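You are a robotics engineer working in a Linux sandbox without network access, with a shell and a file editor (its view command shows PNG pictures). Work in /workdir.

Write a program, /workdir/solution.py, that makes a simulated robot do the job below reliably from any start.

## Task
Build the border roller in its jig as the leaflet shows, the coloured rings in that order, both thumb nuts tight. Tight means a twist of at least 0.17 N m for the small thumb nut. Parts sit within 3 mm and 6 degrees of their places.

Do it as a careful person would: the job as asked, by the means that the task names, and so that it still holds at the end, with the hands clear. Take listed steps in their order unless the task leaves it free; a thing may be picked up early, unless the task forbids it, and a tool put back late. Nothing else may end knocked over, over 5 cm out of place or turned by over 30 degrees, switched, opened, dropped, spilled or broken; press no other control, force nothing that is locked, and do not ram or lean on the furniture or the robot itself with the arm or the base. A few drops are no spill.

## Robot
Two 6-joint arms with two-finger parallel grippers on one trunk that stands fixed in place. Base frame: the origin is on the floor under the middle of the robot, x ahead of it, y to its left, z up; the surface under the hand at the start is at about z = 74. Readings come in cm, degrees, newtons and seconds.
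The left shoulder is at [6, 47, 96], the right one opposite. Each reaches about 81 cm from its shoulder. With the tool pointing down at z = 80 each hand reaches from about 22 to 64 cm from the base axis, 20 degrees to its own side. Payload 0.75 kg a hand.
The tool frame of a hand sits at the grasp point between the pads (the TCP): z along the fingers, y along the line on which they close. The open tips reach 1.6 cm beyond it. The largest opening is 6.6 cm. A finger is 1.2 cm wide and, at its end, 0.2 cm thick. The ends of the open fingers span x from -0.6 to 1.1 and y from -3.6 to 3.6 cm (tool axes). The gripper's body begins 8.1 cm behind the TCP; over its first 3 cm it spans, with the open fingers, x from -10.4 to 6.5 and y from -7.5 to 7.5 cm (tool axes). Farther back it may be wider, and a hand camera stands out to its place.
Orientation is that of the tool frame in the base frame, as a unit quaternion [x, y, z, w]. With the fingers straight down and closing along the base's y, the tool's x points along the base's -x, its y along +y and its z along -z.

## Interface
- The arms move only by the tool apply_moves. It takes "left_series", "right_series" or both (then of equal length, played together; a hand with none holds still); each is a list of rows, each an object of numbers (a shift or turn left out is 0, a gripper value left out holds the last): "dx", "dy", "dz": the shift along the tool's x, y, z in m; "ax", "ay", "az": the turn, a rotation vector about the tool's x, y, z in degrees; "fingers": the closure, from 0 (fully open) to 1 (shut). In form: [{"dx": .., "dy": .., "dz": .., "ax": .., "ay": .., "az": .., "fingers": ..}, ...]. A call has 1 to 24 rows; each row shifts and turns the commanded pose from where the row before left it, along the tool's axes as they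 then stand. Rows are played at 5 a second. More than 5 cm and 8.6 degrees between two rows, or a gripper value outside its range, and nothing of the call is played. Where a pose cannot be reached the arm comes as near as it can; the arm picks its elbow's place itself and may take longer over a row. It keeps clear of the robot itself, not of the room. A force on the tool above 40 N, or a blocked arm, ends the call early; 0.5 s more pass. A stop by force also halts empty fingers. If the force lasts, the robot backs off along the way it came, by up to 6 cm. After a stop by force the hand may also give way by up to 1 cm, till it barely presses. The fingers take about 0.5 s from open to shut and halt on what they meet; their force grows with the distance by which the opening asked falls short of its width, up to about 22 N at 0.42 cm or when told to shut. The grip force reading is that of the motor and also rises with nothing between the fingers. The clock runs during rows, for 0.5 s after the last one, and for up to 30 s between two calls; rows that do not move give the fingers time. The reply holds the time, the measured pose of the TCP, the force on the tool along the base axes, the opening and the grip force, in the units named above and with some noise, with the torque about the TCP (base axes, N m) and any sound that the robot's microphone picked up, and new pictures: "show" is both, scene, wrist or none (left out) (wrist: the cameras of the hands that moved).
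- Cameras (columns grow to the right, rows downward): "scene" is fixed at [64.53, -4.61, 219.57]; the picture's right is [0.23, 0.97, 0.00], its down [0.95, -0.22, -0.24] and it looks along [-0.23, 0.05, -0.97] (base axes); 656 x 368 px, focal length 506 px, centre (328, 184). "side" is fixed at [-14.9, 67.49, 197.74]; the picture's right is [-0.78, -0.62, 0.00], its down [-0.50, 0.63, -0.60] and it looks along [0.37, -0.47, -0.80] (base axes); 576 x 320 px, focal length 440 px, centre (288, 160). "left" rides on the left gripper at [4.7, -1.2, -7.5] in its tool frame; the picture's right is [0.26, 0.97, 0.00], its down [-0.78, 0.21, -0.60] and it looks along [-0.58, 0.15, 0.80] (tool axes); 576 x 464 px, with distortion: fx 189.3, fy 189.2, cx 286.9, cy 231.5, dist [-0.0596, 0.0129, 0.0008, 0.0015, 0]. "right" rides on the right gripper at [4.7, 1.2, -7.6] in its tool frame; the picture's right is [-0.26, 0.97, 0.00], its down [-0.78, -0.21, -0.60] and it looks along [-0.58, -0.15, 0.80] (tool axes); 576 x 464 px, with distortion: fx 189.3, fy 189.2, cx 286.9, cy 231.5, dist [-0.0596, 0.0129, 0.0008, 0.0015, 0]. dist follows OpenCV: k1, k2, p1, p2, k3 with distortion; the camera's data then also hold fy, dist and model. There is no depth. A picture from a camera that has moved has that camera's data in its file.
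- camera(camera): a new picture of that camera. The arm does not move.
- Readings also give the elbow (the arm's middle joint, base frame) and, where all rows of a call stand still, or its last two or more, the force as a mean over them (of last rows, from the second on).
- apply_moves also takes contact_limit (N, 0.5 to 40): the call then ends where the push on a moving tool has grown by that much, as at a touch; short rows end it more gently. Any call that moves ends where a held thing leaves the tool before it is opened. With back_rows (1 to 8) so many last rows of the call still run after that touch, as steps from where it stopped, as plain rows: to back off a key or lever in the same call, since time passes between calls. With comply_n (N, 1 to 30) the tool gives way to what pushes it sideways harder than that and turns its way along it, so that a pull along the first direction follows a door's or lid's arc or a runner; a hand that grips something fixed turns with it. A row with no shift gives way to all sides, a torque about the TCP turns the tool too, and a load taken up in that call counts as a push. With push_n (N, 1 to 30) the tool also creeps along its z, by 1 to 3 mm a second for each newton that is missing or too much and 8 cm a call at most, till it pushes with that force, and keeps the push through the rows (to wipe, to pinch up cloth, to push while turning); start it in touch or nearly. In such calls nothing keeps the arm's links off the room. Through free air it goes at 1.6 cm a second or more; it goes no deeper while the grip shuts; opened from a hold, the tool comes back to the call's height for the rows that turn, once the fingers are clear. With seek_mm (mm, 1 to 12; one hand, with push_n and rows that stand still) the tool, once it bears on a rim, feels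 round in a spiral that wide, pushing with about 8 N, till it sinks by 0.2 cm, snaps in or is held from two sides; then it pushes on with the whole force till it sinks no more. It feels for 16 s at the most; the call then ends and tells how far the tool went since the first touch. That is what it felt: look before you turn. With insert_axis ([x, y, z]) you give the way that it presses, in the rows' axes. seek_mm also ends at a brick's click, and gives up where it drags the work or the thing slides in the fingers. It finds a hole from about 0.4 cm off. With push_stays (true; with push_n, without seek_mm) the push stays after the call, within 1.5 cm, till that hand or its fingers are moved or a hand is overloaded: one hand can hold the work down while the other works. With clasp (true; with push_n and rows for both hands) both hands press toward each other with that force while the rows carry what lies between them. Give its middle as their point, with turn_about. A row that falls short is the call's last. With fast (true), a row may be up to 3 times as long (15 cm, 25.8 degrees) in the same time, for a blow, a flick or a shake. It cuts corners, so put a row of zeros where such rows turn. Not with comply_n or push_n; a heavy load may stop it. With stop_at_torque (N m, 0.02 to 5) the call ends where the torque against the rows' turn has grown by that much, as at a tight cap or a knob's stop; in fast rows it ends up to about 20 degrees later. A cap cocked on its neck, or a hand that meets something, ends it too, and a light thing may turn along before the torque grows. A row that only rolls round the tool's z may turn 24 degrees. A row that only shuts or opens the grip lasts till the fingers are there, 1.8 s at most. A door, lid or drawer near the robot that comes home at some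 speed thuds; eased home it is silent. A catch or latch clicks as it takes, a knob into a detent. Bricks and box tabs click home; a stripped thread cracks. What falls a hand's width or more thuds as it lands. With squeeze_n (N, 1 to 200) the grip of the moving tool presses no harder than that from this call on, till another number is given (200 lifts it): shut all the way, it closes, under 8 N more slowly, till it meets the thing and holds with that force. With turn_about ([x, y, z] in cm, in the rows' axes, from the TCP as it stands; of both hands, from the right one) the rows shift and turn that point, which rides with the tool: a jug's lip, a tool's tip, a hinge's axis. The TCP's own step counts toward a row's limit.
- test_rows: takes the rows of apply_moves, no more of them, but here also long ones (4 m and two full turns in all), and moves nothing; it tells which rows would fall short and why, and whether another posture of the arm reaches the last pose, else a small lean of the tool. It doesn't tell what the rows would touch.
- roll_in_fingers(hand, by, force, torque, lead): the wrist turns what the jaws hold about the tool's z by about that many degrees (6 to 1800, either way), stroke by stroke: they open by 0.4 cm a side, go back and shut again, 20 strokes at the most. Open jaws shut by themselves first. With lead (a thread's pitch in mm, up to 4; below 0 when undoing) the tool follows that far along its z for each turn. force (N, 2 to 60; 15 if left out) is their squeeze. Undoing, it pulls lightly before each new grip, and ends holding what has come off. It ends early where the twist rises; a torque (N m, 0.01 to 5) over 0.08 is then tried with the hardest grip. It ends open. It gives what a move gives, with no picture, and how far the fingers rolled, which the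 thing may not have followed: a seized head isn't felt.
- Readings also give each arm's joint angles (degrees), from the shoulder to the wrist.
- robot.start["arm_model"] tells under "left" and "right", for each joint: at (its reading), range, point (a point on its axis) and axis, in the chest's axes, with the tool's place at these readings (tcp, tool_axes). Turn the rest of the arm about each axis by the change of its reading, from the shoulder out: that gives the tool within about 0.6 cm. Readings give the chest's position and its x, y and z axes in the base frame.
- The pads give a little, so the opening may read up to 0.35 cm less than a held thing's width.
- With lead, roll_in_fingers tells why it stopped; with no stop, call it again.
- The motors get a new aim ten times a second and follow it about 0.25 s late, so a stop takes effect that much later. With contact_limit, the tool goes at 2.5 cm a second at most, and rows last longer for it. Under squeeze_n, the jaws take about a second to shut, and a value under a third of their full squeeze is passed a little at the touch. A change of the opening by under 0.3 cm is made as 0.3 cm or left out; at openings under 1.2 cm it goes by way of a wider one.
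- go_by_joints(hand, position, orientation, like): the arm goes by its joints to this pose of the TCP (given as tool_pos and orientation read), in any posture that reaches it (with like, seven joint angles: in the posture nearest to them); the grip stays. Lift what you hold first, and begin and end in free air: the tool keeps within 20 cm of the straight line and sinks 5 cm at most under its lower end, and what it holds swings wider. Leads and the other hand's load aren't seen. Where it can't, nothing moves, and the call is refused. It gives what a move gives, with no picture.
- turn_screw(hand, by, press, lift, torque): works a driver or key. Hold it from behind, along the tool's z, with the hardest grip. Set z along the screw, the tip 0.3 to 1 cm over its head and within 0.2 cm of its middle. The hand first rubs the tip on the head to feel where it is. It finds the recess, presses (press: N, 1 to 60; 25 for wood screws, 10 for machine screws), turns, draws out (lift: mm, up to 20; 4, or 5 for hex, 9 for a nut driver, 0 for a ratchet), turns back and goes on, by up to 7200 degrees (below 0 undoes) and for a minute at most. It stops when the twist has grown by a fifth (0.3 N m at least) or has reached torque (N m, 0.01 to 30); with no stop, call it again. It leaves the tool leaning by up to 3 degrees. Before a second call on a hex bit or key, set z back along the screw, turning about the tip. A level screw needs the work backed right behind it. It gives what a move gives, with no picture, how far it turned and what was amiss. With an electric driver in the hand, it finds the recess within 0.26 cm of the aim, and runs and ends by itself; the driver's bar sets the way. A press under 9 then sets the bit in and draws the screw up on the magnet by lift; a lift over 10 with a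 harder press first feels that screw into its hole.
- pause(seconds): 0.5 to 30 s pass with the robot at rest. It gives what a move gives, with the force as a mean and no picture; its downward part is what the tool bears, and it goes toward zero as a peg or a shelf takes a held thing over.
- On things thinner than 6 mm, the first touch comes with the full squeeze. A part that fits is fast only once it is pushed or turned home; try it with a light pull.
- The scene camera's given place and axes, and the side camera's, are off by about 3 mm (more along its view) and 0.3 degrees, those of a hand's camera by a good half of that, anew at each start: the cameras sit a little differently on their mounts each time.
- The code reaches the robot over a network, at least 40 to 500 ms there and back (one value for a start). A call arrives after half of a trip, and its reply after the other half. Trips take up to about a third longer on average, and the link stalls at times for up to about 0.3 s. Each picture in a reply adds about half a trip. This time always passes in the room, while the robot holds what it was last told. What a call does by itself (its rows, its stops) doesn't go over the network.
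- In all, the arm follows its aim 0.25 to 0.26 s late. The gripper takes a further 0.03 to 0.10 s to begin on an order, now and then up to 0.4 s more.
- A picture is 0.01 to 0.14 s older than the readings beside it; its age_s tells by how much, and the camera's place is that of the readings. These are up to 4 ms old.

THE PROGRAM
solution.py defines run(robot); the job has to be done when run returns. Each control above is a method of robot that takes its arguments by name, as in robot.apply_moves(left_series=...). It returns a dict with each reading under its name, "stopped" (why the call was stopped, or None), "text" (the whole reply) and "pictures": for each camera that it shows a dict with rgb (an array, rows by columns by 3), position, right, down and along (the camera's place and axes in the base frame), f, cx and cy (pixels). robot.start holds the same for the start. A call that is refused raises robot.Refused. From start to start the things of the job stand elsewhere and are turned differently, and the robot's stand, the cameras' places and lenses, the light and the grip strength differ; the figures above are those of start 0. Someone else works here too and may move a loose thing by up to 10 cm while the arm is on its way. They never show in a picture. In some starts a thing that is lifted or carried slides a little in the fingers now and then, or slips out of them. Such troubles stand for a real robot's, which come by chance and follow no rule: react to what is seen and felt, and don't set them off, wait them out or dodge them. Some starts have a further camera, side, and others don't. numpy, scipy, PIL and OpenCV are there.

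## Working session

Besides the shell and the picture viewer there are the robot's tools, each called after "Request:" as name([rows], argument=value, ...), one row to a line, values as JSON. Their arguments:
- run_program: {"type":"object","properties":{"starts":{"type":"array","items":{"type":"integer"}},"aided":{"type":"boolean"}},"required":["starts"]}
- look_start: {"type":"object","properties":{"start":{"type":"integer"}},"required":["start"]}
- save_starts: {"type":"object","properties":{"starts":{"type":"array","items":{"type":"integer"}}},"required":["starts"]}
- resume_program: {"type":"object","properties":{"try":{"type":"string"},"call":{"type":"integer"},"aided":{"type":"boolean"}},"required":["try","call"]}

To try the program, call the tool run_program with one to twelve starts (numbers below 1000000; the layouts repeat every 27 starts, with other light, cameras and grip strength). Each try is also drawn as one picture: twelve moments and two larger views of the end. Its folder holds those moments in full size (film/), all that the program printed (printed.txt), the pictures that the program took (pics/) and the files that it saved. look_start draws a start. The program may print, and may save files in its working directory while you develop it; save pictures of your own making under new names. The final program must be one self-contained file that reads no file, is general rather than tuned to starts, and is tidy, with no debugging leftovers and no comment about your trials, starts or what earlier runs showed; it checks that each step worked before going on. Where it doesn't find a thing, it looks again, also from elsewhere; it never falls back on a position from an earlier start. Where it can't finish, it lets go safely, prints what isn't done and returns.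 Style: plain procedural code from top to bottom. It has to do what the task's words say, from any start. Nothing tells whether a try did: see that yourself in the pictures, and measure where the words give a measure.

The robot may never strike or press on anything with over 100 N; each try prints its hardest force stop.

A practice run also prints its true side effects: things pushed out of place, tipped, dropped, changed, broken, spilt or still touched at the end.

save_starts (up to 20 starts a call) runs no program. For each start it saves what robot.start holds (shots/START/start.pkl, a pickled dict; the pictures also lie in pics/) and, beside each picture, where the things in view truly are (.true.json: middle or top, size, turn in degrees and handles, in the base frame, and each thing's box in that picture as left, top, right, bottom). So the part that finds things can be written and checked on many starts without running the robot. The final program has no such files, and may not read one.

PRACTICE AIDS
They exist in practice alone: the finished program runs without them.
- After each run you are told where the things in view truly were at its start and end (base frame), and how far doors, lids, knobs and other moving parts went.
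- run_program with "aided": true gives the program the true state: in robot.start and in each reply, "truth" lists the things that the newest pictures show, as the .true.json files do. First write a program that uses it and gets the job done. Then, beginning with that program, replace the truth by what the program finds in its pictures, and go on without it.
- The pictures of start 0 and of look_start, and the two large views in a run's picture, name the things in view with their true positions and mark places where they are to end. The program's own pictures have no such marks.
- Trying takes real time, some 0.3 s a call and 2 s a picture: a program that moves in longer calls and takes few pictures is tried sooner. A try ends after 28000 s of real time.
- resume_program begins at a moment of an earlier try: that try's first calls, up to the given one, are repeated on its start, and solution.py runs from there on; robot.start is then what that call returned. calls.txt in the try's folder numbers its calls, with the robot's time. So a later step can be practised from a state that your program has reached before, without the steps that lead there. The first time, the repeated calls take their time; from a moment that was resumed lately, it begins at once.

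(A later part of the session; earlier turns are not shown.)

```bash
cd /workdir && cat src/d_arm.py src/e_move.py src/f_survey.py
```

```text
# ---------------------------------------------------------------- the arms' errors

# Joint offsets (6), bending of shoulder, elbow and wrist (3), shift and turn of the arm's stand (6) and of its camera (6).
ERROR_SPREAD = np.array([2.5] * 6 + [0.3] * 3 + [1.0, 1.0, 0.6, 0.4, 0.4, 0.6] + [0.15] * 3 + [0.25] * 3)
FINGER = np.array([(x, y, z) for x, z, thick in [(-0.3, 1.75, 0.4), (1.0, 1.75, 0.4), (3.2, -5.2, 2.5), (3.2, -8, 2.5), (-1.3, -8, 2.5), (-1.3, -5.8, 2.5)]
                   for y in (-0.1, thick)])
# The rail of the fingers, the camera, the motor, the wrist, and the box on the hand's back.
HAND_BODY = [ConvexHull(corners(*ranges)) for ranges in [
    ((-2.3, 2.3), (-7.6, 7.6), (-10.6, -7.9)), ((2.3, 6.7), (-2.6, 2.6), (-10, -7.5)), ((-4, 3.2), (-2.2, 2.2), (-14, -9)),
    ((-3.8, 3.8), (-3.8, 3.8), (-23, -13.5)), ((-12.6, -4), (-3.6, 3.6), (-15.2, -10.2))]]
HAND_CORNERS = np.concatenate([piece.points for piece in HAND_BODY])
TRUNK_EDGE = np.array([10.0, 81.3])


def levers(hand, q):
    """How far elbow, wrist and tool stand out from the shoulder."""
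    elbow, wrist, T = links(hand, q)
    out = unit((wrist - shoulder(hand)) * [1, 1, 0])
    return (np.array([elbow, wrist, T[:3, 3]]) - shoulder(hand)) @ out


def bending(hand, q, errors):
    elbow, wrist, tool = levers(hand, q)
    return errors[:6] + np.array([0, errors[6] * (wrist - 45), errors[7] * (wrist - elbow - 25), 0, errors[8] * (tool - wrist), 0]) / 10


def stand(hand, errors):
    R = rot(errors[12:15], 1)
    return pose(R, shoulder(hand) + errors[9:12] - R @ shoulder(hand))


def tool_pose(hand, q=None, errors=None):
    """Where the tool truly is at the joint readings q."""
    q = S[hand]['q'] if q is None else q
    errors = S[hand]['errors'] if errors is None else errors
    return stand(hand, errors) @ fk(hand, q + bending(hand, q, errors))


def trunk_room(hand, q):
    """How much farther a hand keeps from the trunk's upper front edge than the robot insists on."""
    beyond = apply(fk(hand, q), HAND_CORNERS)[:, [0, 2]] - TRUNK_EDGE
    return np.linalg.norm(np.maximum(beyond, 0), axis=1).min() - 8.0


def joints_for(hand, T):
    """Joint readings at which the tool truly has a pose, or None out of reach."""
    errors = S[hand]['errors']
    true = ik(hand, inv(stand(hand, errors)) @ T)
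    if true is None:
        return None
    q = true - bending(hand, true - errors[:6], errors)
    q = true - bending(hand, q, errors)
    return q if np.all(q > JOINT_LOW) and np.all(np.maximum(q, true) < JOINT_HIGH) and trunk_room(hand, q) > 0 else None


def eye_pose(view, errors):
    return tool_pose(view['hand'], view['q'], errors) @ nudged(view['mount'], errors[15:])


def hand_view(hand, reply):
    picture, q = reply['pictures'][hand], read_joints(hand, reply)
    view = make_view(picture, None)
    view.update(hand=hand, q=q, mount=inv(fk(hand, q)) @ camera_pose(picture), width=reply[hand + '_width'])
    view['T'] = eye_pose(view, S[hand]['errors'])
    back = inv(view['T']) @ tool_pose(hand, q)
    view['fingers'] = [ConvexHull(apply(back, (FINGER + [0, view['width'] / 2, 0]) * [1, s, 1])).equations for s in (1, -1)]
    return view


def rim_misfits(view, reach):
    """Offsets of the board's outline, found from afar as the step from wood to something else."""
    corners = BOARD_HALF * [[1, 1], [-1, 1], [-1, -1], [1, -1], [1, 1]]
    flat = np.concatenate([np.linspace(a, b, int(np.linalg.norm(b - a)))[1:-1] for a, b in zip(corners, corners[1:])])
    outward = np.c_[np.sign(flat) * (np.abs(flat) >= BOARD_HALF), np.zeros(len(flat))]
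    points = apply(S['board'], np.c_[flat, np.zeros(len(flat))])
    seen = sample(view, points[None])[1][0] & (np.linalg.norm(points - view['T'][:3, 3], axis=1) < 60)
    if seen.sum() < 4:
        return np.zeros((0, 6)), np.zeros(0), np.zeros(0)
    points, outward = points[seen], outward[seen] @ S['board'][:3, :3].T
    uv = project(view, points)
    normals = unit(project(view, points + 0.01 * np.cross(EZ, outward)) - uv)[:, ::-1] * [1, -1]
    normals *= np.sign(((project(view, points + 0.01 * outward) - uv) * normals).sum(1))[:, None]
    offsets = np.arange(-reach - 5, reach + 6)
    at = (uv[:, None] + offsets[None, :, None] * normals[:, None]).astype(np.float32)
    colour = np.log(cv2.remap(view['img'], at[..., 0], at[..., 1], cv2.INTER_LINEAR) + 3) - wood_colour(view)
    wood = likeness(colour, (-1.2, 0.5, 0, 0, 0.12))
    other = (1 - wood) * (colour[..., 1] > -1.3)
    step = np.stack([wood[:, k - 5:k].mean(1) * other[:, k + 1:k + 6].mean(1) for k in range(5, len(offsets) - 5)], 1)
    return slopes(view, points, uv, normals, S['board'][:3, 3]), offsets[5 + np.argmax(step, 1)], step.max(1) ** 2


def calibrate(hand, views, things, reaches):
    """Fits the arm's errors, and the poses of things (shapes, pose, spread), to its camera's pictures."""
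    count = len(ERROR_SPREAD)
    poses = [T for _, T, _ in things]
    spread = np.concatenate([ERROR_SPREAD] + [s for _, _, s in things] + [[0.05] * 3 + [0.12] * 3] * len(views))
    slack = np.zeros((len(views), 6))
    match = 0.0
    for reach in reaches:
        errors, rows = S[hand]['errors'], []
        for k, view in enumerate(views):
            eye = eye_pose(view, errors)
            view['T'] = nudged(eye, slack[k])
            lever = np.stack([between(eye, eye_pose(view, errors + 0.01 * e)) / 0.01 for e in np.eye(count)], 1)
            others = [(shapes, T) for (shapes, _, _), T in zip(things, poses)] + [(HANDLE, S['frame'])]
            seen = [(None, S['board'], rim_misfits(view, reach))] if not things else [
                (i, T, edge_misfits(view, things[i][0], T, others, reach)) for i, T in enumerate(poses)
                if np.linalg.norm(T[:3, 3] - eye[:3, 3]) < 45 or things[i][0] is BOARD]
            for i, T, (J, offset, weight) in seen:
                by_eye = -np.c_[J[:, :3], J[:, 3:] + np.radians(np.cross(T[:3, 3] - eye[:3, 3], J[:, :3]))]
                row = np.zeros((len(J), len(spread)))
                row[:, :count] = by_eye @ lever
                row[:, count + 6 * (len(things) + k):][:, :6] = by_eye
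                if i is not None:
                    row[:, count + 6 * i:][:, :6] = J
                rows.append((row, offset, weight))
        J, offset, weight = map(np.concatenate, zip(*rows))
        gone = np.concatenate([errors] + [between(first, T) for (_, first, _), T in zip(things, poses)] + list(slack))
        step = robust_step(J, offset, weight / max(1, reach / 3) ** 2, gone, spread, reach)
        S[hand]['errors'] = errors + step[:count]
        poses = [nudged(T, s) for T, s in zip(poses, step[count:].reshape(-1, 6))]
        slack += step[count:].reshape(-1, 6)[len(things):]
        match = (weight * (np.abs(offset - J @ step) < 0.4 * reach)).sum() / (weight.sum() + 10)
    for k, view in enumerate(views):
        view['T'] = nudged(eye_pose(view, S[hand]['errors']), slack[k])
    return poses, match

# ---------------------------------------------------------------- moving

FULL_OPENING = 6.59


class Trouble(Exception):
    """A step did not go as planned."""


def lag(hand, q, way):
    """How far the joints come to rest off their aims, by sag and friction, after moving each way."""
    load = levers(hand, q) @ [1.05, 1.16, 0.34] / 30
    sag = np.array([0, 0.5 + 0.22 * load, 0.4, 0, 0.12, 0])
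    play = np.array([0.06, 0.27 * load, 0.33, 0.15, 0.18, 0.15])
    return sag - way * play + S[hand]['learnt'][0] + way * S[hand]['learnt'][1]


def note(reply):
    for hand in SIDE:
        if hand + '_joint angles' in reply:
            S[hand].update(q=read_joints(hand, reply), width=reply[hand + '_width'], twist=reply[hand + '_wrist_torque'][2])
    return reply


def take_aim(hand):
    """Sets the arm's commanded pose to where it rests, which makes that pose known and ends any push."""
    arm = S[hand]
    arm.update(aim=arm['q'] - lag(hand, arm['q'], 0), way=np.zeros(6))
    T = fk(hand, arm['aim'])
    try:
        note(S['robot'].go_by_joints(hand=hand, position=T[:3, 3].tolist(), orientation=Rotation.from_matrix(T[:3, :3]).as_quat().tolist(),
                                     like=np.insert(arm['aim'], 2, 0).tolist()))
    except S['robot'].Refused:
        arm['aim'] = arm['q']


def holds(hand, kind):
    return -0.55 < S[hand]['width'] - KINDS[kind]['width'] < 0.35


def rows_between(hand, start, end):
    """Rows that take the commanded pose from one joint aim to another, each short enough to be played."""
    step = inv(fk(hand, start)) @ fk(hand, end)
    shift, turn = step[:3, 3], rotvec(step[:3, :3])
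    if np.linalg.norm(shift) > 4.8 or np.linalg.norm(turn) > 8.3 or np.abs(end - start).max() > 25:
        return rows_between(hand, start, (start + end) / 2) + rows_between(hand, (start + end) / 2, end)
    return [dict(zip(('dx', 'dy', 'dz', 'ax', 'ay', 'az'), np.r_[shift / 100, turn].round(8).tolist()))]


def send(hand, aims, opening=None, show=False, **options):
    """Plays joint aims, one to a row; the fingers get their new opening with the first."""
    arm = S[hand]
    rows = [row for start, end in zip([arm['aim']] + aims, aims) for row in rows_between(hand, start, end)]
    arm['aim'] = aims[-1]
    if opening is not None:
        rows[0]['fingers'] = float(np.clip(1 - opening / FULL_OPENING, 0, 1))
        arm['shut'] = opening == 0
    while rows:
        batch, rows = rows[:24], rows[24:]
        pictures = {'show': 'wrist'} if show and not rows else {}
        try:
            reply = note(S['robot'].apply_moves(**{hand + '_series': batch}, **pictures, **options))
            fault = 'it fell short' if 'out of reach' in reply['text'] else not options and reply['stopped']
        except S['robot'].Refused as refusal:
            fault = refusal
        if fault or options:
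            take_aim(hand)
        if arm['part'] and not holds(hand, arm['part']['kind']):
            raise Trouble('the %s has slipped in the %s hand' % (arm['part']['kind'], hand))
        if fault:
            raise Trouble('the %s arm did not get there: %s' % (hand, fault))
    return reply


def aims_for(hand, path):
    """Aims that take the joints through the readings of a path, with their sag and friction allowed for."""
    arm = S[hand]
    aim, at, way, aims = arm['aim'], arm['q'], arm['way'], []
    for k, q in enumerate(path):
        ahead = path[min(k + 2, len(path) - 1)]
        going = np.where(np.abs(ahead - at) > [0.04, 0.05, 0.05, 0.15, 0.15, 0.15], np.sign(ahead - at), 0)
        turned = np.where(going != 0, going, way)
        if k == 0 and np.any(turned[:3] != way[:3]):
            aims.append(np.where(turned != way, aim + 0.8 * (at - lag(hand, at, turned) - aim), aim))
        aim, at, way = np.where(going != 0, q - lag(hand, q, turned), aim), np.where(going != 0, q, at), turned
        aims.append(aim)
    arm['way'] = way
    return aims


def follow(hand, path, opening=None, show=False):
    """Takes the joints along a path and learns from where they came to rest."""
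    arm = S[hand]
    if any(q is None for q in path):
        raise Trouble('a pose is beyond the reach of the %s arm' % hand)
    moved, aims = np.abs(np.array(path) - arm['q']).max(0) > 0.25, aims_for(hand, path)
    reply = send(hand, aims + aims[-1:] * (2 if show else 0), opening, show)
    if not arm['touching']:
        miss = np.clip(arm['q'] - arm['aim'] - lag(hand, arm['q'], arm['way']), -1, 1) * moved
        arm['learnt'] += np.array([0.2 * miss, 0.12 * miss * arm['way']])
    return hand_view(hand, reply) if show else None


def eased(count):
    """Shares of a way, row by row, that start and end gently."""
    t = np.arange(1, count + 1) / count
    return 0.35 * t + 0.65 * t * t * (3 - 2 * t)


def line(hand, A, B, pace):
    """Joint readings along the straight line between two tool poses, None where it leaves the reach."""
    step = between(A, B)
    count = int(max(np.linalg.norm(step[:3]) / pace, np.linalg.norm(step[3:]) / 5)) + 1
    return [joints_for(hand, nudged(A, step * share)) for share in eased(count)]


def arc(hand, a, b):
    """Joint readings along the even swing of all joints from a to b."""
    length = np.linalg.norm(fk(hand, a)[:3, 3] - fk(hand, b)[:3, 3])
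    return [a + (b - a) * share for share in eased(int(max(length / 2.8, np.abs(b - a).max() / 6)) + 1)]


def glide(hand, T, pace=1.2, show=False):
    return follow(hand, line(hand, tool_pose(hand), T, pace), show=show)


def lift(hand, height, pace=1.2, show=False):
    """Raises the tool by a height, or as far as the arm reaches."""
    path = line(hand, tool_pose(hand), shifted(tool_pose(hand), height * EZ), pace)
    return follow(hand, list(takewhile(lambda q: q is not None, path)) or [S[hand]['q']], show=show)


def trim(hand, shift, share=1.0):
    """Shifts the tool by a little with the three big joints, whose steps are the finest."""
    q, p = S[hand]['q'], tool_pose(hand)[:3, 3]
    J = np.stack([(tool_pose(hand, q + 0.01 * e)[:3, 3] - p) / 0.01 for e in np.eye(6)[:3]], 1)
    return q + share * np.r_[np.linalg.solve(J.T @ J + 0.003 * np.eye(3), J.T @ shift), 0, 0, 0]


def settle(hand, T, within, tries=4):
    """Corrects the tool's pose by the readings till it is within a distance of T."""
    for _ in range(tries):
        miss = between(tool_pose(hand), T)
        if np.linalg.norm(miss[3:]) > 1.2:
            glide(hand, T)
        elif np.linalg.norm(miss[:3]) > within:
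            follow(hand, [trim(hand, miss[:3], 0.8)])
        else:
            break


def look(hand):
    return hand_view(hand, send(hand, [S[hand]['aim']], show=True))


def set_fingers(hand, opening):
    send(hand, [S[hand]['aim']] * 2, opening)


# ---------------------------------------------------------------- keeping clear

def hand_pieces(opening):
    """The fingers and the body of a hand as convex hulls in the tool's axes."""
    profile = [(-0.2, 1.6, 0.3), (0.8, 1.6, 0.3), (3.2, -4.4, 2.3), (2.4, -8, 2.3), (-2.4, -8, 2.3), (-3, -4.4, 2.3)]
    finger = np.array([(x, opening / 2 + y, z) for x, z, thick in profile for y in (0, thick)])
    return [ConvexHull(finger), ConvexHull(finger * [1, -1, 1])] + HAND_BODY


def load_piece(part, grip):
    """The hull of a held part in the tool's axes."""
    return ConvexHull(apply(grip, outline(KINDS[part['kind']]['shapes'], np.zeros(3), 1.5)[0]))


def obstacles(but=None):
    """Points on everything that stands on the board, on its rim, and on the leaflet and the tub behind it."""
    wall = [(20.5 + 0.27 * z * (y > -36), y, z) for y in np.arange(-60, 45, 2.0) for z in np.arange(2, 30 if y > -36 else 13, 2.0)]
    top = lattice(pose(p=-0.55 * EZ), BOARD_HALF, 0.5)
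    things = [apply(T, outline(shapes, np.array([-30.0, 0, 0]), 0.6)[0]) for shapes, T in bodies(but)]
    return np.concatenate(things + [apply(S['board'], np.r_[wall, top[0], top[-1], top[:, 0], top[:, -1]])])


def clearance(pieces, T, points):
    """About how far the pieces of a hand at the pose T keep from some points."""
    local = apply(inv(T), points[np.linalg.norm(points - T[:3, 3], axis=1) < 22])
    if not len(local):
        return 9.0
    return min((local @ p.equations[:, :3].T + p.equations[:, 3]).max(1).min() for p in pieces)


def height_over_board(pieces, T):
    """How far the lowest corner of some pieces keeps above the board or the table."""
    return heights_over_board(apply(T, np.concatenate([p.points for p in pieces]))).min()


def travel(hand, T, opening=None, show=False):
    """Goes to a pose in free air by the lowest way that keeps clear of everything."""
    arm = S[hand]
    pieces = hand_pieces(max(arm['width'], opening or 0)) + ([load_piece(arm['part'], arm['grip'])] if arm['part'] else [])
    points, here = obstacles(), tool_pose(hand)

    def room(pose_):
        return min(clearance(pieces, pose_, points), height_over_board(pieces, pose_) + 0.5)
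    best = (-9, None)
    near = np.linalg.norm((T - here)[:2, 3]) < 5
    for level in S['board'][2, 3] + np.array([0] * int(near) + [8] * (not loose('core')) + [13, 16, 19, 21, 24, 27]):
        for back in (0, 5):
            tops = [shifted(P, max(level - P[2, 3], 0) * EZ + back * (level > P[2, 3]) * unit((shoulder(hand) - P[:3, 3]) * [1, 1, 0])) for P in (here, T)]
            up, down = line(hand, here, tops[0], 2.2), line(hand, tops[1], T, 2.0)
            over = joints_for(hand, tops[1])
            if any(q is None for q in up + down + [over]):
                continue
            across = arc(hand, up[-1], over)
            ends = [min(room(P), 2.0) for P in (here, T)]
            spare = min([min(room(tool_pose(hand, q)) - 2.0, trunk_room(hand, q)) for q in across[1:-1]]
                        + [room(tool_pose(hand, q)) - end + 0.3 for path, end in zip((up, down), ends) for q in path])
            if spare > best[0]:
                best = (spare, up * (len(up) > 1) + across + down * (len(down) > 1))
            break
        if best[0] >= 0:
            break
    if best[0] < -1.2:
        raise Trouble('no clear way for the %s arm' % hand)
    return follow(hand, best[1], opening, show)

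# ---------------------------------------------------------------- looking round

# Places over the board (x, y toward the hand's own side) from which a hand looks, with its heading and lean.
LOOKOUTS = [(-12, 30, -15, 0), (-1, 28, -40, 25), (-2, 21, -80, 10), (-13, 14, -10, 0), (-4, 10, -15, 25), (-9, 3, -65, 15), (0, 6, -50, 30)]
MORE_LOOKOUTS = [(-8, 34, 10, 10), (-14, 22, -45, 5), (-6, 16, -100, 15), (4, 34, -10, 20), (3, 18, -20, 30), (-18, 6, -30, 0)]


def park(hand):
    """Takes a hand to its own side, where it hides nothing and is not in the other's way."""
    T = pose(leaning(-15 * SIDE[hand], 10), (33, 52 * SIDE[hand], 101))
    if 'frame' in S:
        travel(hand, T)
    else:
        follow(hand, arc(hand, S[hand]['q'], joints_for(hand, T)))


def use(hand):
    """Sends the other hand out of the way before this one works."""
    other = 'left' if hand == 'right' else 'right'
    if abs(tool_pose(other)[1, 3]) < 45:
        park(other)


def scene_view():
    picture = S['robot'].camera(camera='scene')['pictures']['scene']
    return make_view(picture, camera_pose(picture))


def lookout(hand, x, y, heading, lean):
    """A pose high over a place of the board, leaning as much more as the reach needs."""
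    side = SIDE[hand]
    for more in range(0, 45, 5):
        T = S['board'] @ pose(leaning(heading * side, lean + more), (x, y * side, 21.5))
        q = joints_for(hand, T)
        if q is not None and q[2] > 40:
            return T
    return None


def look_round(hand, places):
    use(hand)
    poses = [lookout(hand, *place) for place in places]
    return [travel(hand, T, FULL_OPENING, show=True) for T in poses if T is not None]


def learn_arm(hand):
    """Pictures of the board from several postures, with the arm's errors fitted to the board's outline in them."""
    views = look_round(hand, LOOKOUTS)
    for _ in range(2):
        if calibrate(hand, views, [], (30, 20, 10, 5, 3))[1] > 0.7:
            return views
        views += look_round(hand, MORE_LOOKOUTS)
        S[hand]['errors'] = np.zeros(len(ERROR_SPREAD))
    raise Trouble('the %s hand does not make out the board' % hand)


def missing(kind):
    return sum(p['kind'] == kind for p in S['parts']) < KINDS[kind]['count']


def list_parts(views):
    """Adds the parts that are not known yet, the surest first, and tells whether all are known now."""
    found = [(merit, kind, T) for kind in filter(missing, KINDS) for T, merit in find_parts(views, kind, bodies())]
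    for merit, kind, T in sorted(found, key=lambda f: -f[0]):
        if merit > 0.22 and missing(kind) and unclaimed(T):
            S['parts'].append({'kind': kind, 'T': T, 'state': 'loose'})
    return not any(map(missing, KINDS))


def search(place):
    """Looks round a place, then over the whole table and at last for parts that have fallen over, till all are known again."""
    hand = 'left' if place[1] > S['board'][1, 3] + 2 else 'right'
    side, views = SIDE[hand], []
    x, y, _ = apply(inv(S['board']), place)
    for heading in azimuth(hand, place) + np.array([0, -50, 50]):
        views += look_round(hand, [(x - 10 * np.cos(np.radians(heading)), side * (y - 10 * np.sin(np.radians(heading))), side * heading, 0)])
        if views and list_parts(views):
            return
    for places in (LOOKOUTS, MORE_LOOKOUTS):
        for hand in sorted(SIDE, key=lambda h: -SIDE[h] * side):
            views += look_round(hand, places)
            if list_parts(views):
                return
    for kind in filter(missing, KINDS):
        T, match = find_fallen(views, kind, place)
        if match > 0.33:
            S['parts'].append({'kind': kind, 'T': T, 'state': 'loose'})


def survey():
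    """Finds the board, the errors of both arms and the parts."""
    for hand in SIDE:
        take_aim(hand)
        park(hand)
    for _ in range(3):
        S['board'] = find_board(scene_view(), 74.0)
        if S['board'] is not None:
            break
    else:
        raise Trouble('the board is not to be seen')
    S.update(jig=S['board'], frame=S['board'] @ FRAME_IN_JIG @ pose(rot(EX, 1.4), 0.14 * EZ))
    views = {hand: learn_arm(hand) for hand in ('right', 'left')}
    if not list_parts(views['left'] + views['right']):
        S['missed'] = S['board'][:3, 3]
    for hand in ('right', 'left'):
        things = [(BOARD, S['board'], [1e-3] * 6), (JIG, S['board'], [1e-3] * 6), (FRAME, S['frame'], [0.1, 0.1, 0.1, 1, 1, 1])]
        things += [(KINDS[p['kind']]['shapes'], p['T'], [0.2, 0.2, 0.03, 0.2, 0.2, 3]) for p in S['parts']]
        poses = calibrate(hand, views[hand], things, (3, 2))[0]
        S['frame'] = poses[2]
        for part, T in zip(S['parts'], poses[3:]):
            part['T'] = T
```

```bash
cd /workdir && cat src/g_work.py src/h_handle.py
```

```text
# ---------------------------------------------------------------- measuring the work in the jig

ORDER = ['bush', 'core', 'black ring', 'red ring', 'yellow ring', 'green ring', 'yellow ring', 'red ring', 'black ring', 'end disc', 'bush',
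         'side plate', 'nut', 'nut']
PIVOT = pose(p=(0, -5.5, 1.0))
CORE_FOOT = BASE + KINDS['bush']['height']
CORE_TOP = CORE_FOOT + 8.5
NUT_TIGHT = SHOULDER + KINDS['side plate']['height']
NUT_LOOSE = NUT_TIGHT + 0.6


def keyed(kind):
    """Whether a part has the square hole that goes on the core."""
    return KINDS[kind]['period'] == 90 and kind != 'core'


def free_turn(kind):
    """The steps in which a part may be turned in its place; 0 where any turn will do."""
    return KINDS[kind]['period'] * (kind != 'core')


def next_seat(kind):
    """Where the next part belongs, in the frame's axes."""
    if kind == 'side plate':
        return pose(p=(0, STUD[1] / 2, SHOULDER))
    if kind == 'nut':
        return pose(p=(0, 0 if fitted('nut') else STUD[1], NUT_LOOSE))
    level = BASE + sum(KINDS[p['kind']]['height'] for p in fitted())
    return fitted('core')[0]['seat'] @ pose(p=(level - CORE_FOOT) * EZ) if keyed(kind) else pose(p=level * EZ)


def catch_levels(kind):
    """The heights in the frame of the edges that a part may catch on."""
    return [CORE_TOP] if keyed(kind) else [THREAD_TOP] + [SHOULDER] * (kind in ('bush', 'core'))


def over_seat(part):
    """Whether a part that is not fitted yet is on the axle or the stud that it goes on."""
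    return np.linalg.norm((inv(S['frame']) @ part['T'] - next_seat(part['kind']))[:2, 3]) < 1.2


def on_axle(kind):
    return [part for part in loose(kind) if over_seat(part)]


def move_frame(T):
    S['frame'] = squared(T)
    for part in fitted():
        part['T'] = S['frame'] @ part['seat']


def move_core(seat):
    """Puts the core, with the rings on it, at a pose in the frame."""
    change = seat @ inv(fitted('core')[0]['seat'])
    for part in fitted():
        if KINDS[part['kind']]['period'] == 90:
            part['seat'] = squared(change @ part['seat'])
    move_frame(S['frame'])


def move_board(T):
    """Puts the board, with the loose parts on it, at a new pose."""
    change = T @ inv(S['board'])
    for part in loose():
        if overhang(part['T'][:2, 3]) < 0:
            part['T'] = change @ part['T']
    S['board'] = T


def placed(parts):
    return [(KINDS[p['kind']]['shapes'], p['T']) for p in parts]


def fit_work(view, others):
    """Fits the jig, the frame in it and the core on the frame, each within its play, and tells how well they match."""
    cores = fitted('core')
    spread = np.array([0.4, 0.4, 0.1, 0.08, 0.08, 0.4] + [0.04, 0.08, 0.015, 0.15 if cores else 0.6, 0.15, 1.5]
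                      + [0.012, 0.012, 0.005, 0.1, 0.1, 20] * len(cores))
    for core in cores:
        starts = [core['T'] @ pose(rot(EZ, turn)) for turn in range(-15, 16, 3)]
        T = best_shift([view], KINDS['core']['shapes'], starts, shifts(0.2, 0.1), bodies() + others)
        move_core(inv(S['frame']) @ like_before(core['T'], T, 0))
    for reach in (6, 4, 3, 2, 2):
        stages = [([(JIG, S['jig'])], S['jig']), ([(FRAME, S['frame'])] + placed(fitted('side plate')), S['frame'] @ PIVOT)]
        stages += [(placed(p for p in fitted() if KINDS[p['kind']]['period'] == 90), core['T']) for core in cores]
        guesses = [S['board'], S['jig'] @ FRAME_IN_JIG @ PIVOT @ pose(rot(EX, 0.0 if cores else 1.2))]
        guesses += [like_before(S['frame'] @ pose(p=CORE_FOOT * EZ), core['T'], 0) for core in cores]
        rows = []
        for k, (things, _) in enumerate(stages):
            for shapes, T in things:
                J, offset, weight = edge_misfits(view, shapes, T, bodies() + others, reach)
                blocks = [np.c_[J[:, :3], J[:, 3:] + np.radians(np.cross((T - at)[:3, 3], J[:, :3]))] * (i <= k) for i, (_, at) in enumerate(stages)]
                rows.append((np.hstack(blocks), offset, weight, np.full(len(J), 0.3 if shapes[0]['half'][0] > 2.5 else 1.0)))
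        J, offset, weight, share = map(np.concatenate, zip(*rows))
        step = robust_step(J, offset, weight * share, np.concatenate([between(guess, at) for guess, (_, at) in zip(guesses, stages)]), spread, reach)
        moves = [nudged(at, s) @ inv(at) for (_, at), s in zip(stages, step.reshape(-1, 6))]
        for core in cores:
            move_core(inv(S['frame']) @ moves[2] @ core['T'])
        S['jig'] = moves[0] @ S['jig']
        move_frame(moves[0] @ moves[1] @ S['frame'])
    return (weight * share * np.exp(-0.5 * ((offset - J @ step) / 0.6) ** 2)).sum() / (share.sum() + 8)


def see_held(hand, view, others=()):
    """Measures how the part sits in the fingers, also after it has slid in them."""
    arm, tool = S[hand], tool_pose(hand, view['q'])
    shapes, before, spread = KINDS[arm['part']['kind']]['shapes'], tool @ arm['grip'], (0.15, 0.15, 0.15, 2, 2, 2)
    T, match = fit([view], shapes, before, spread, others)
    if match < 0.6:
        starts = [tool @ pose(rot(EY, tilt), 1.2 * EZ) @ pose(p=-1.2 * EZ) @ arm['grip'] for tilt in range(-30, 31, 5)]
        steps = shifts(1.0, 0.1)[:, :2] @ np.c_[tool[:3, [0, 2]].T, np.zeros((2, 3))]
        slid, better = fit([view], shapes, best_shift([view], shapes, starts, steps, others), spread, others)
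        T, match = (slid, better) if better > match + 0.1 else (T, match)
    change = between(arm['grip'], inv(tool) @ T)
    steady = np.linalg.norm(change[:3]) < 0.1 and np.linalg.norm(change[3:]) < 2
    arm['grip'] = nudged(arm['grip'], change * (0.4 if steady else 1.0))
    arm['part']['T'] = tool @ arm['grip']
    return match


def see_work(hand, view):
    """Measures the held part and the work in the jig in one picture, and searches wider where the work has moved."""
    arm = S[hand]
    if arm['part']:
        see_held(hand, view, bodies())
    held = placed([arm['part']] if arm['part'] else [])
    jig, frame, cores = S['jig'], S['frame'], [core['seat'] for core in fitted('core')]

    def fit_from(shift):
        S['jig'] = shifted(jig, shift)
        move_frame(shifted(frame, shift))
        for seat in cores:
            move_core(seat)
        return fit_work(view, held)
    steps = shifts(1.5, 0.1)
    scores = sum(shift_scores(view, shapes, T, steps, bodies() + held)[0] for shapes, T in [(JIG, jig), (FRAME, frame)] + placed(fitted()))
    starts = [np.zeros(3), steps[np.argmax(scores), :3]]
    matches = [fit_from(shift) for shift in starts[:1 + (np.linalg.norm(starts[1]) > 0.15)]]
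    if len(matches) > 1 and matches[1] < matches[0] + 0.02:
        fit_from(starts[0])
    if max(matches) < 0.25:
        S['astray'] = True
        raise Trouble('the frame is not where it was')
    slid = (S['jig'] - S['board'])[:3, 3] * [1, 1, 0]
    if np.linalg.norm(slid) > 0.5:
        move_board(shifted(S['board'], slid))
    return max(matches)


def fit_upright(view, part, starts, steps):
    """Pose and match of a part that stands near one of some poses on the frame."""
    shapes, others = KINDS[part['kind']]['shapes'], bodies(part)
    return fit([view], shapes, best_shift([view], shapes, starts, steps, others), (0.05, 0.05, 0.2, 0.5, 0.5, 3), others, (3, 2, 2))


def find_on_axle(part, view):
    """Pose and match of a part that is on its seat, stuck above it or caught on an edge."""
    kind = part['kind']
    seat = like_before(S['frame'] @ next_seat(kind), part['T'], free_turn(kind))
    room = catch_levels(kind)[-1] - next_seat(kind)[2, 3]
    upward = shifts(0, 1, np.arange(-0.3, 0.31, 0.05))
    T, match = fit_upright(view, part, [seat], upward)
    stuck = fit_upright(view, part, [seat @ pose(p=h * EZ) for h in np.arange(0.6, room + 0.3, 0.6)], upward)
    caught = fit_upright(view, part, [seat @ pose(rot(EZ, turn), room * EZ) for turn in range(-40, 41, 10)], shifts(0.4, 0.1))
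    higher = max(stuck, caught, key=lambda f: f[1])
    return higher if higher[1] > match + 0.1 else (T, match)


def find_board_again():
    """Finds the board, with all that stands on it, from the scene camera."""
    for hand in SIDE:
        park(hand)
    T = find_board(scene_view(), 74.0)
    if T is None:
        raise Trouble('the board is not to be seen')
    move_board(T)
    S.update(jig=T, astray=False)
    move_frame(T @ FRAME_IN_JIG)


# ---------------------------------------------------------------- choosing how to take a part

TIP_HEIGHT = {'core': 4.0, 'nut': 0.45, 'green ring': 0.3, 'side plate': 0.1}
DRAG_DEPTH = 0.4


def grasp(kind, heading, lean):
    """The tool's pose in a part's axes, with the pads on its middle and the tips just above its foot."""
    R = leaning(heading, lean)
    pad = np.array([0.3 + np.clip(0.05 + 0.012 * lean, -0.35, 0.35), 0, 1.6])
    lowest = min((R @ ([x, 0, 1.6] - pad))[2] for x in (-0.2, 0.8))
    return pose(R, (TIP_HEIGHT.get(kind, 0.15) - lowest) * EZ - R @ pad)


def wide(kind):
    return min(KINDS[kind]['width'] + (0.9 if kind == 'nut' else 1.4), FULL_OPENING)


def ease(hand, T):
    """From 1 for an easy posture down to 0 at a joint's limit, the full stretch, a straight wrist or the trunk."""
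    q = joints_for(hand, T)
    if q is None:
        return -1.0
    high = JOINT_HIGH - np.maximum(q, q + bending(hand, q, S[hand]['errors']))
    spare = (q[2] - 26) / 14, (q[4] - 10) / 14, (140 - abs(q[3])) / 70, (165 - abs(q[5])) / 40, high[1] / 5, high[2] / 12, high[4] / 12
    return min(*spare, trunk_room(hand, q) / 1.2, 1.0) - (abs(q[3]) + abs(q[5])) / 900


def rate(hand, T, rise, pieces, points):
    """How easy and how clear a pose and the way straight up from it are."""
    merit = ease(hand, T)
    if merit <= 0 or height_over_board(pieces, T) < 0:
        return -1.0
    merit = min(merit, ease(hand, shifted(T, rise * EZ)))
    return min([merit] + [clearance(pieces, shifted(T, h * EZ), points) / 0.7 for h in np.linspace(0, rise, 3) if merit > 0])


def top_grasps(kind, leans):
    """Grasps on a part that stands on its foot, each with its flaw."""
    headings = {'core': [(90 * k + d, abs(d) / 50) for k in range(4) for d in (-18, -9, 0, 9, 18)],
                'side plate': [(90, 0), (270, 0)]}.get(kind, [(heading, 0) for heading in range(0, 360, 4 if kind == 'nut' else 6)])
    return [(shifted(grasp(kind, heading, lean), higher * EZ), askew + higher / 2 + max(lean - 30, 0) / 100)
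            for lean in leans for heading, askew in headings for higher in ((0, 0.3) if kind == 'nut' else (0,))]


def can_stand(G):
    """Whether a part that is held by a grasp can be stood on the board."""
    return G[2, 2] < -0.3 and height_over_board(HAND_BODY, S['board'] @ G) > 0


def side_grasps(kind, T):
    """Grasps on a fallen part, each with its flaw; the best let it be stood on its foot again."""
    down = np.degrees(np.arctan2(-T[2, 1], -T[2, 0]))
    down -= wrap(down, 90) * (kind == 'core')
    options = [shifted(grasp(kind, down + 180 * (way < 0), way * lean), 0.45 * rot(EZ, down) @ EX) for way in (1, -1) for lean in range(30, 136, 3)]
    return [(G, abs(G[2, 2] + 0.7) / 2 if can_stand(G) else 0.7) for G in options]


def grasps(hand, part, leans, points):
    """The grasps that a hand can use on a part, each with its merit."""
    kind, pieces = part['kind'], hand_pieces(wide(part['kind']))
    sunk = resting(kind, part['T'][:2, 3], 0)[2, 3] - part['T'][2, 3]
    T = shifted(part['T'], np.clip(sunk, 0, 0.5) * (part['T'][2, 2] > 0.995) * EZ)
    options = side_grasps(kind, T) if fallen(T) else top_grasps(kind, leans)
    rated = [(rate(hand, T @ G, 5, pieces, points) * (1 - flaw), G) for G, flaw in options]
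    return [(merit, G) for merit, G in rated if merit > 0]


def release_level(kind, G):
    """How low in the frame a part is carried: to its seat, or till the hand's body nears the top of the axle."""
    return max(THREAD_TOP - G[2, 3] + 7.0 / G[2, 2], next_seat(kind)[2, 3] + 0.15)


def best_turn(hand, part, G):
    """Merit and pose of the best way in which a part, held by a grasp, can be let down to its seat."""
    kind, seat = part['kind'], next_seat(part['kind'])
    pieces, points = hand_pieces(KINDS[kind]['width'] + 0.8), obstacles(part)
    low = max(release_level(kind, G), seat[2, 3] + 0.5)
    turns = np.arange(0, 360, free_turn(kind)) if free_turn(kind) else np.arange(-90, 91, 10) - heading_of(G)
    options = [S['frame'] @ seat @ pose(rot(EZ, turn)) for turn in turns]
    return max(((rate(hand, shifted(T, (low - seat[2, 3]) * EZ) @ G, THREAD_TOP + 0.8 - low, pieces, points), T) for T in options), key=lambda o: o[0])


def plan_fitting(parts):
    """The best part, hand and grasp to bring one of some like parts straight to its seat, with its merit."""
    best = (0.0, None, None, None)
    for part in (p for p in parts if not fallen(p['T'])):
        for hand in SIDE:
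            options = grasps(hand, part, (30, 40, 50) if part['kind'] in ('side plate', 'nut') else (30, 38), obstacles(part))
            for merit, G in sorted(options, key=lambda o: -o[0]):
                if merit > best[0]:
                    merit = min(merit, best_turn(hand, part, G)[0] * (G[2, 2] / -0.87))
                    best = max(best, (merit, part, hand, G), key=lambda b: b[0])
    return best


def plan_moving(part, points):
    """The best hand and grasp just to pick a part up, with its merit."""
    leans = range(10, 61, 5) if part['kind'] == 'nut' else range(10, 51, 10)
    options = [(merit, hand, G) for hand in SIDE for merit, G in grasps(hand, part, leans, points)]
    return max(options, key=lambda o: o[0], default=(0.0, None, None))


def on_its_side(kind, G):
    """The pose, from a spot of the board, in which a part lies on its side with a grasp coming from above."""
    T = shifted(lying(kind, S['board'][:2, 3], 0, FALLEN_TILTS.get(kind, (90,))[-1]), -S['board'][:3, 3])
    return T @ pose(rot(EZ, -heading_of(G) + 180 * (G[2, 0] > 0)))


def handiness(hand, kind, T, points):
    """How well a hand can take a part that lies at a pose, when it comes about straight from its shoulder."""
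    pieces, facing = hand_pieces(wide(kind)), azimuth(hand, T[:3, 3])
    if fallen(T):
        return max(rate(hand, T @ G, 5, pieces, points) * (1 - flaw) for G, flaw in side_grasps(kind, T) if can_stand(G))
    if kind == 'side plate':
        return max(rate(hand, T @ grasp(kind, heading, 40), 5, pieces, points) for heading in (90, 270))
    return np.median([rate(hand, shifted(grasp(kind, facing + d, 30), T[:3, 3]), 5, pieces, points) for d in (-30, 0, 30)])


def free_spot(hand, part, G):
    """A pose on the board, upright if the grasp allows, where this hand can put a part and the one nearest to its seat take it."""
    kind, points = part['kind'], np.r_[obstacles(part), roller_points()]
    taker = min(SIDE, key=lambda h: np.linalg.norm((S['frame'] @ next_seat(kind))[:3, 3] - shoulder(h)))
    pieces, best = hand_pieces(wide(kind)), (-1.0, None)
    rest = np.eye(4) if can_stand(G) or kind == 'side plate' else on_its_side(kind, G)
    size = 3.8 if kind == 'side plate' or kind == 'core' and fallen(rest) else KINDS[kind]['radius']
    for spot in lattice(S['board'], BOARD_HALF - 4, 2.0).reshape(-1, 3):
        gap = np.linalg.norm(points[:, :2] - spot[:2], axis=1).min() - size
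        bound = min(gap / 2.5, 1.0) - np.linalg.norm(spot - S['frame'][:3, 3]) / 100
        for d in sorted(range(-60, 61, 20) if G[2, 2] < -0.7 and G[2, 0] < 0 else range(-160, 161, 20), key=abs):
            T = pose(rot(EZ, azimuth(hand, spot) + d - heading_of(rest @ G)), spot) @ rest
            merit = min(bound, rate(hand, T @ G, 5, pieces, points)) if bound > max(best[0], 0) else -1
            if merit > max(best[0], 0):
                best = max(best, (min(merit, max(handiness(taker, kind, T, points), merit / 10)), T), key=lambda b: b[0])
    if best[1] is None:
        raise Trouble('no free spot for the ' + kind)
    return best[1]


def roller_points():
    """Points on the roller as it will stand when it is built."""
    return apply(S['frame'], np.concatenate([outline([cylinder(2.65, (z, z + 1))], np.zeros(3), 0.6)[0] for z in range(2, 10, 2)]))


def plan_drag(part):
    """Hand, tool pose and shift by which the shut fingertips, set in a part's hole, draw it to where it can be taken."""
    kind, points, pieces = part['kind'], obstacles(part), hand_pieces(0)
    info, place = KINDS[kind], part['T'][:3, 3]
    low, built = points[points[:, 2] < place[2] + info['height'] + 0.3, :2], np.r_[points, roller_points()]
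    ways = []
    for way in (length * rot(EZ, turn) @ EX for turn in range(0, 360, 15) for length in (2, 4, 6.5, 9, 12)):
        path = place[:2] + np.linspace(0.2, 1, 8)[:, None] * way[:2]
        free = np.linalg.norm(low - path[:, None], axis=2).min() > info['radius'] + 0.3
        if free and all((overhang(xy) < -0.5) == (overhang(place[:2]) < 0) for xy in path):
            poses = [(hand, shifted(grasp(kind, azimuth(hand, place + way) + d, lean), place + way))
                     for hand in SIDE for d in range(-45, 46, 15) for lean in (30, 45)]
            ways.append((max(rate(hand, T, 5, hand_pieces(wide(kind)), built) for hand, T in poses) - np.linalg.norm(way) / 40, way))
    starts, tips = [], corners((-0.1, 0.7), (0,), (1.6,))
    for hand in SIDE:
        for R in (leaning(azimuth(hand, place) + d, lean) @ rot(EZ, roll)
                  for d in range(-40, 41, 5) for lean in range(24, 57, 4) for roll in range(-120, 121, 10)):
            T = pose(R, place + (info['height'] - DRAG_DEPTH) * EZ - min(tips @ R.T, key=lambda tip: tip[2]))
            starts.append((rate(hand, T, 4, pieces, points) * (0.5 - 0.6 * R[2, 2]), hand, T))
    best = (0.0, None, None, None)
    for merit, hand, T in sorted(starts, key=lambda s: -s[0])[:30]:
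        for gain, way in sorted(ways, key=lambda w: -w[0]):
            if min(merit, gain) > best[0]:
                along = [rate(hand, shifted(T, share * way), 3, pieces, points) for share in (0.25, 0.5, 0.75, 1)]
                best = max(best, (min(merit, gain, *along), hand, T, way), key=lambda b: b[0])
    return best


# ---------------------------------------------------------------- taking and putting down

def lose(part):
    """Strikes a part off the list, so that it is searched for from where it was last."""
    S.update(parts=[p for p in S['parts'] if p is not part], missed=part['T'][:3, 3])


def fit_near(part, view):
    """Pose and match of a loose part at or near its last place, on its foot or fallen over."""
    kind, others, xy = part['kind'], bodies(part), middle_of(part['kind'], part['T'])[:2]
    best = fit_loose([view], kind, xy, others, 0.8)
    if best[1] < 0.55:
        spots = [spot for spot, _ in colour_spots([view], kind) if 0.5 < np.linalg.norm(spot - xy) < 4]
        best = max([best] + [fit_loose([view], kind, spot, others, 0.8) for spot in spots], key=lambda f: f[1])
    aslant = bool(part['T'][2, 2] < 0.95)
    if kind != 'side plate' and (aslant or best[1] < 0.4):
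        T, match = fit_fallen([view], kind, xy, others, [part['T']] * aslant)
        best = (T, match) if match > (best[1] + 0.03 if aslant else max(best[1] + 0.12, 0.42)) else best
    return best


def see_again(part, view):
    """Measures a loose part anew where it was last seen."""
    kind, before = part['kind'], part['T']
    T, match = find_on_axle(part, view) if over_seat(part) else fit_near(part, view)
    if match < 0.26:
        lose(part)
        raise Trouble('the %s is not where it was' % kind)
    part['T'] = like_before(T, before, KINDS[kind]['period'])
    change = between(before, part['T'])
    if np.linalg.norm(change[:2]) > 1.2 or np.linalg.norm(change[3:]) > 15:
        raise Trouble('the %s has moved' % kind)
    return match


def let_go(hand):
    """Opens the fingers a little; the part that they held counts as loose where it is."""
    arm = S[hand]
    part, arm['part'] = arm['part'], None
    if part:
        part.update(state='loose', T=tool_pose(hand) @ arm['grip'])
    set_fingers(hand, min(max(arm['width'], 2.0) + 1.1, FULL_OPENING))
    arm['touching'] = False


def take(hand, part, G):
    """Grips a part and lifts it a little."""
    kind, arm = part['kind'], S[hand]
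    use(hand)
    see_again(part, travel(hand, shifted(part['T'] @ G, (5.5 if kind == 'core' else 4.5) * EZ), wide(kind), show=True))
    take_aim(hand)
    hover = 0.9 + (KINDS[kind]['width'] / 2 + 0.45 if fallen(part['T']) else KINDS[kind]['height'])
    see_again(part, glide(hand, shifted(part['T'] @ G, hover * EZ), show=True))
    goal = part['T'] @ G
    if rate(hand, goal, hover, hand_pieces(wide(kind)), obstacles(part)) <= 0:
        raise Trouble('the fingers have no room round the ' + kind)
    settle(hand, shifted(goal, hover * EZ), 0.25, 2)
    glide(hand, shifted(goal, 0.25 * EZ), 0.5)
    if (tool_pose(hand) - goal)[2, 3] < 0.65:
        settle(hand, goal, 0.1)
    grip = inv(tool_pose(hand)) @ part['T']
    if np.linalg.norm((tool_pose(hand) - goal)[:3, 3]) < 0.35:
        set_fingers(hand, 0)
    if not holds(hand, kind):
        let_go(hand)
        lift(hand, 4)
        if not over_seat(part):
            lose(part)
        raise Trouble('the fingers missed the ' + kind)
    grip[1, 3] = 0
    if kind in ('core', 'side plate'):
        grip = grip @ pose(rot(EZ, wrap(heading_of(inv(grip)), 90)))
    arm.update(part=part, grip=grip)
    part['state'] = 'held'
    see_held(hand, lift(hand, 3, show=True))


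def put_down(hand, T):
    """Sets the held part down on the board, lets go and looks where it lies."""
    arm = S[hand]
    part = arm['part']
    see_held(hand, travel(hand, shifted(T, 2.5 * EZ) @ inv(arm['grip']), show=True))
    goal = T @ inv(arm['grip'])
    glide(hand, shifted(goal, 0.3 * EZ), 0.6)
    arm['touching'] = True
    settle(hand, goal, 0.12, 2)
    let_go(hand)
    see_again(part, lift(hand, 5, show=True))


def drag(part, hand, T, way):
    """Draws a part along the board with the shut fingertips in its hole."""
    arm, reach = S[hand], shifted(T, -part['T'][:3, 3])

    def over(height):
        return shifted(reach, part['T'][:3, 3] + height * EZ)
    use(hand)
    see_again(part, travel(hand, over(3.5), 0, show=True))
    take_aim(hand)
    see_again(part, glide(hand, over(1.5), show=True))
    settle(hand, over(DRAG_DEPTH + 0.35), 0.1)
    start, deeper, arm['touching'] = over(0), 0.1, True
    part['T'] = shifted(part['T'], way)
    for share in np.r_[0, 0, np.linspace(0, 1, int(np.linalg.norm(way)) + 1)[1:] ** 1.5]:
        glide(hand, shifted(start, share * way - deeper * EZ), 0.5)
        deeper = np.clip(deeper + 0.7 * (tool_pose(hand) - start)[2, 3], -0.1, 0.45)
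    view = lift(hand, 3.5, show=True)
    arm['touching'] = False
    see_again(part, view)


def relocate(part):
    """Takes a part to a free spot or, where no hand can grip it, draws it out of its corner."""
    kind = part['kind']
    merit, hand, G = plan_moving(part, obstacles(part))
    if merit < 0.3 and kind not in ('core', 'side plate', 'nut') and not over_seat(part):
        better, *how = plan_drag(part)
        if better > merit:
            drag(part, *how)
            return
    if hand is None:
        lose(part)
        raise Trouble('the %s is out of reach' % kind)
    spot = free_spot(hand, part, G)
    take(hand, part, G)
    put_down(hand, spot)
    part['relaid'] = True


def hemmed_in():
    """The loose parts that lie so close behind the jig that no hand could take them once the roller stands."""
    near = [p for p in loose() if np.linalg.norm((p['T'] - S['frame'])[:2, 3]) < 20 and not over_seat(p)]
    return [p for p in near if plan_moving(p, np.r_[obstacles(p), roller_points()])[0] < 0.45]


def fetch(kind):
    """Gets a part of a kind into a hand that can bring it to its seat, by way of a free spot if need be."""
    for _ in range(3):
        parts = on_axle(kind) or loose(kind)
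        merit, part, hand, G = plan_fitting(parts)
        if part and (merit > 0.55 or part.pop('relaid', False) or over_seat(part)):
            take(hand, part, G)
            return hand
        relocate(max(parts, key=lambda p: plan_moving(p, obstacles(p))[0]))
    raise Trouble('no hand can bring the %s to its place' % kind)
```

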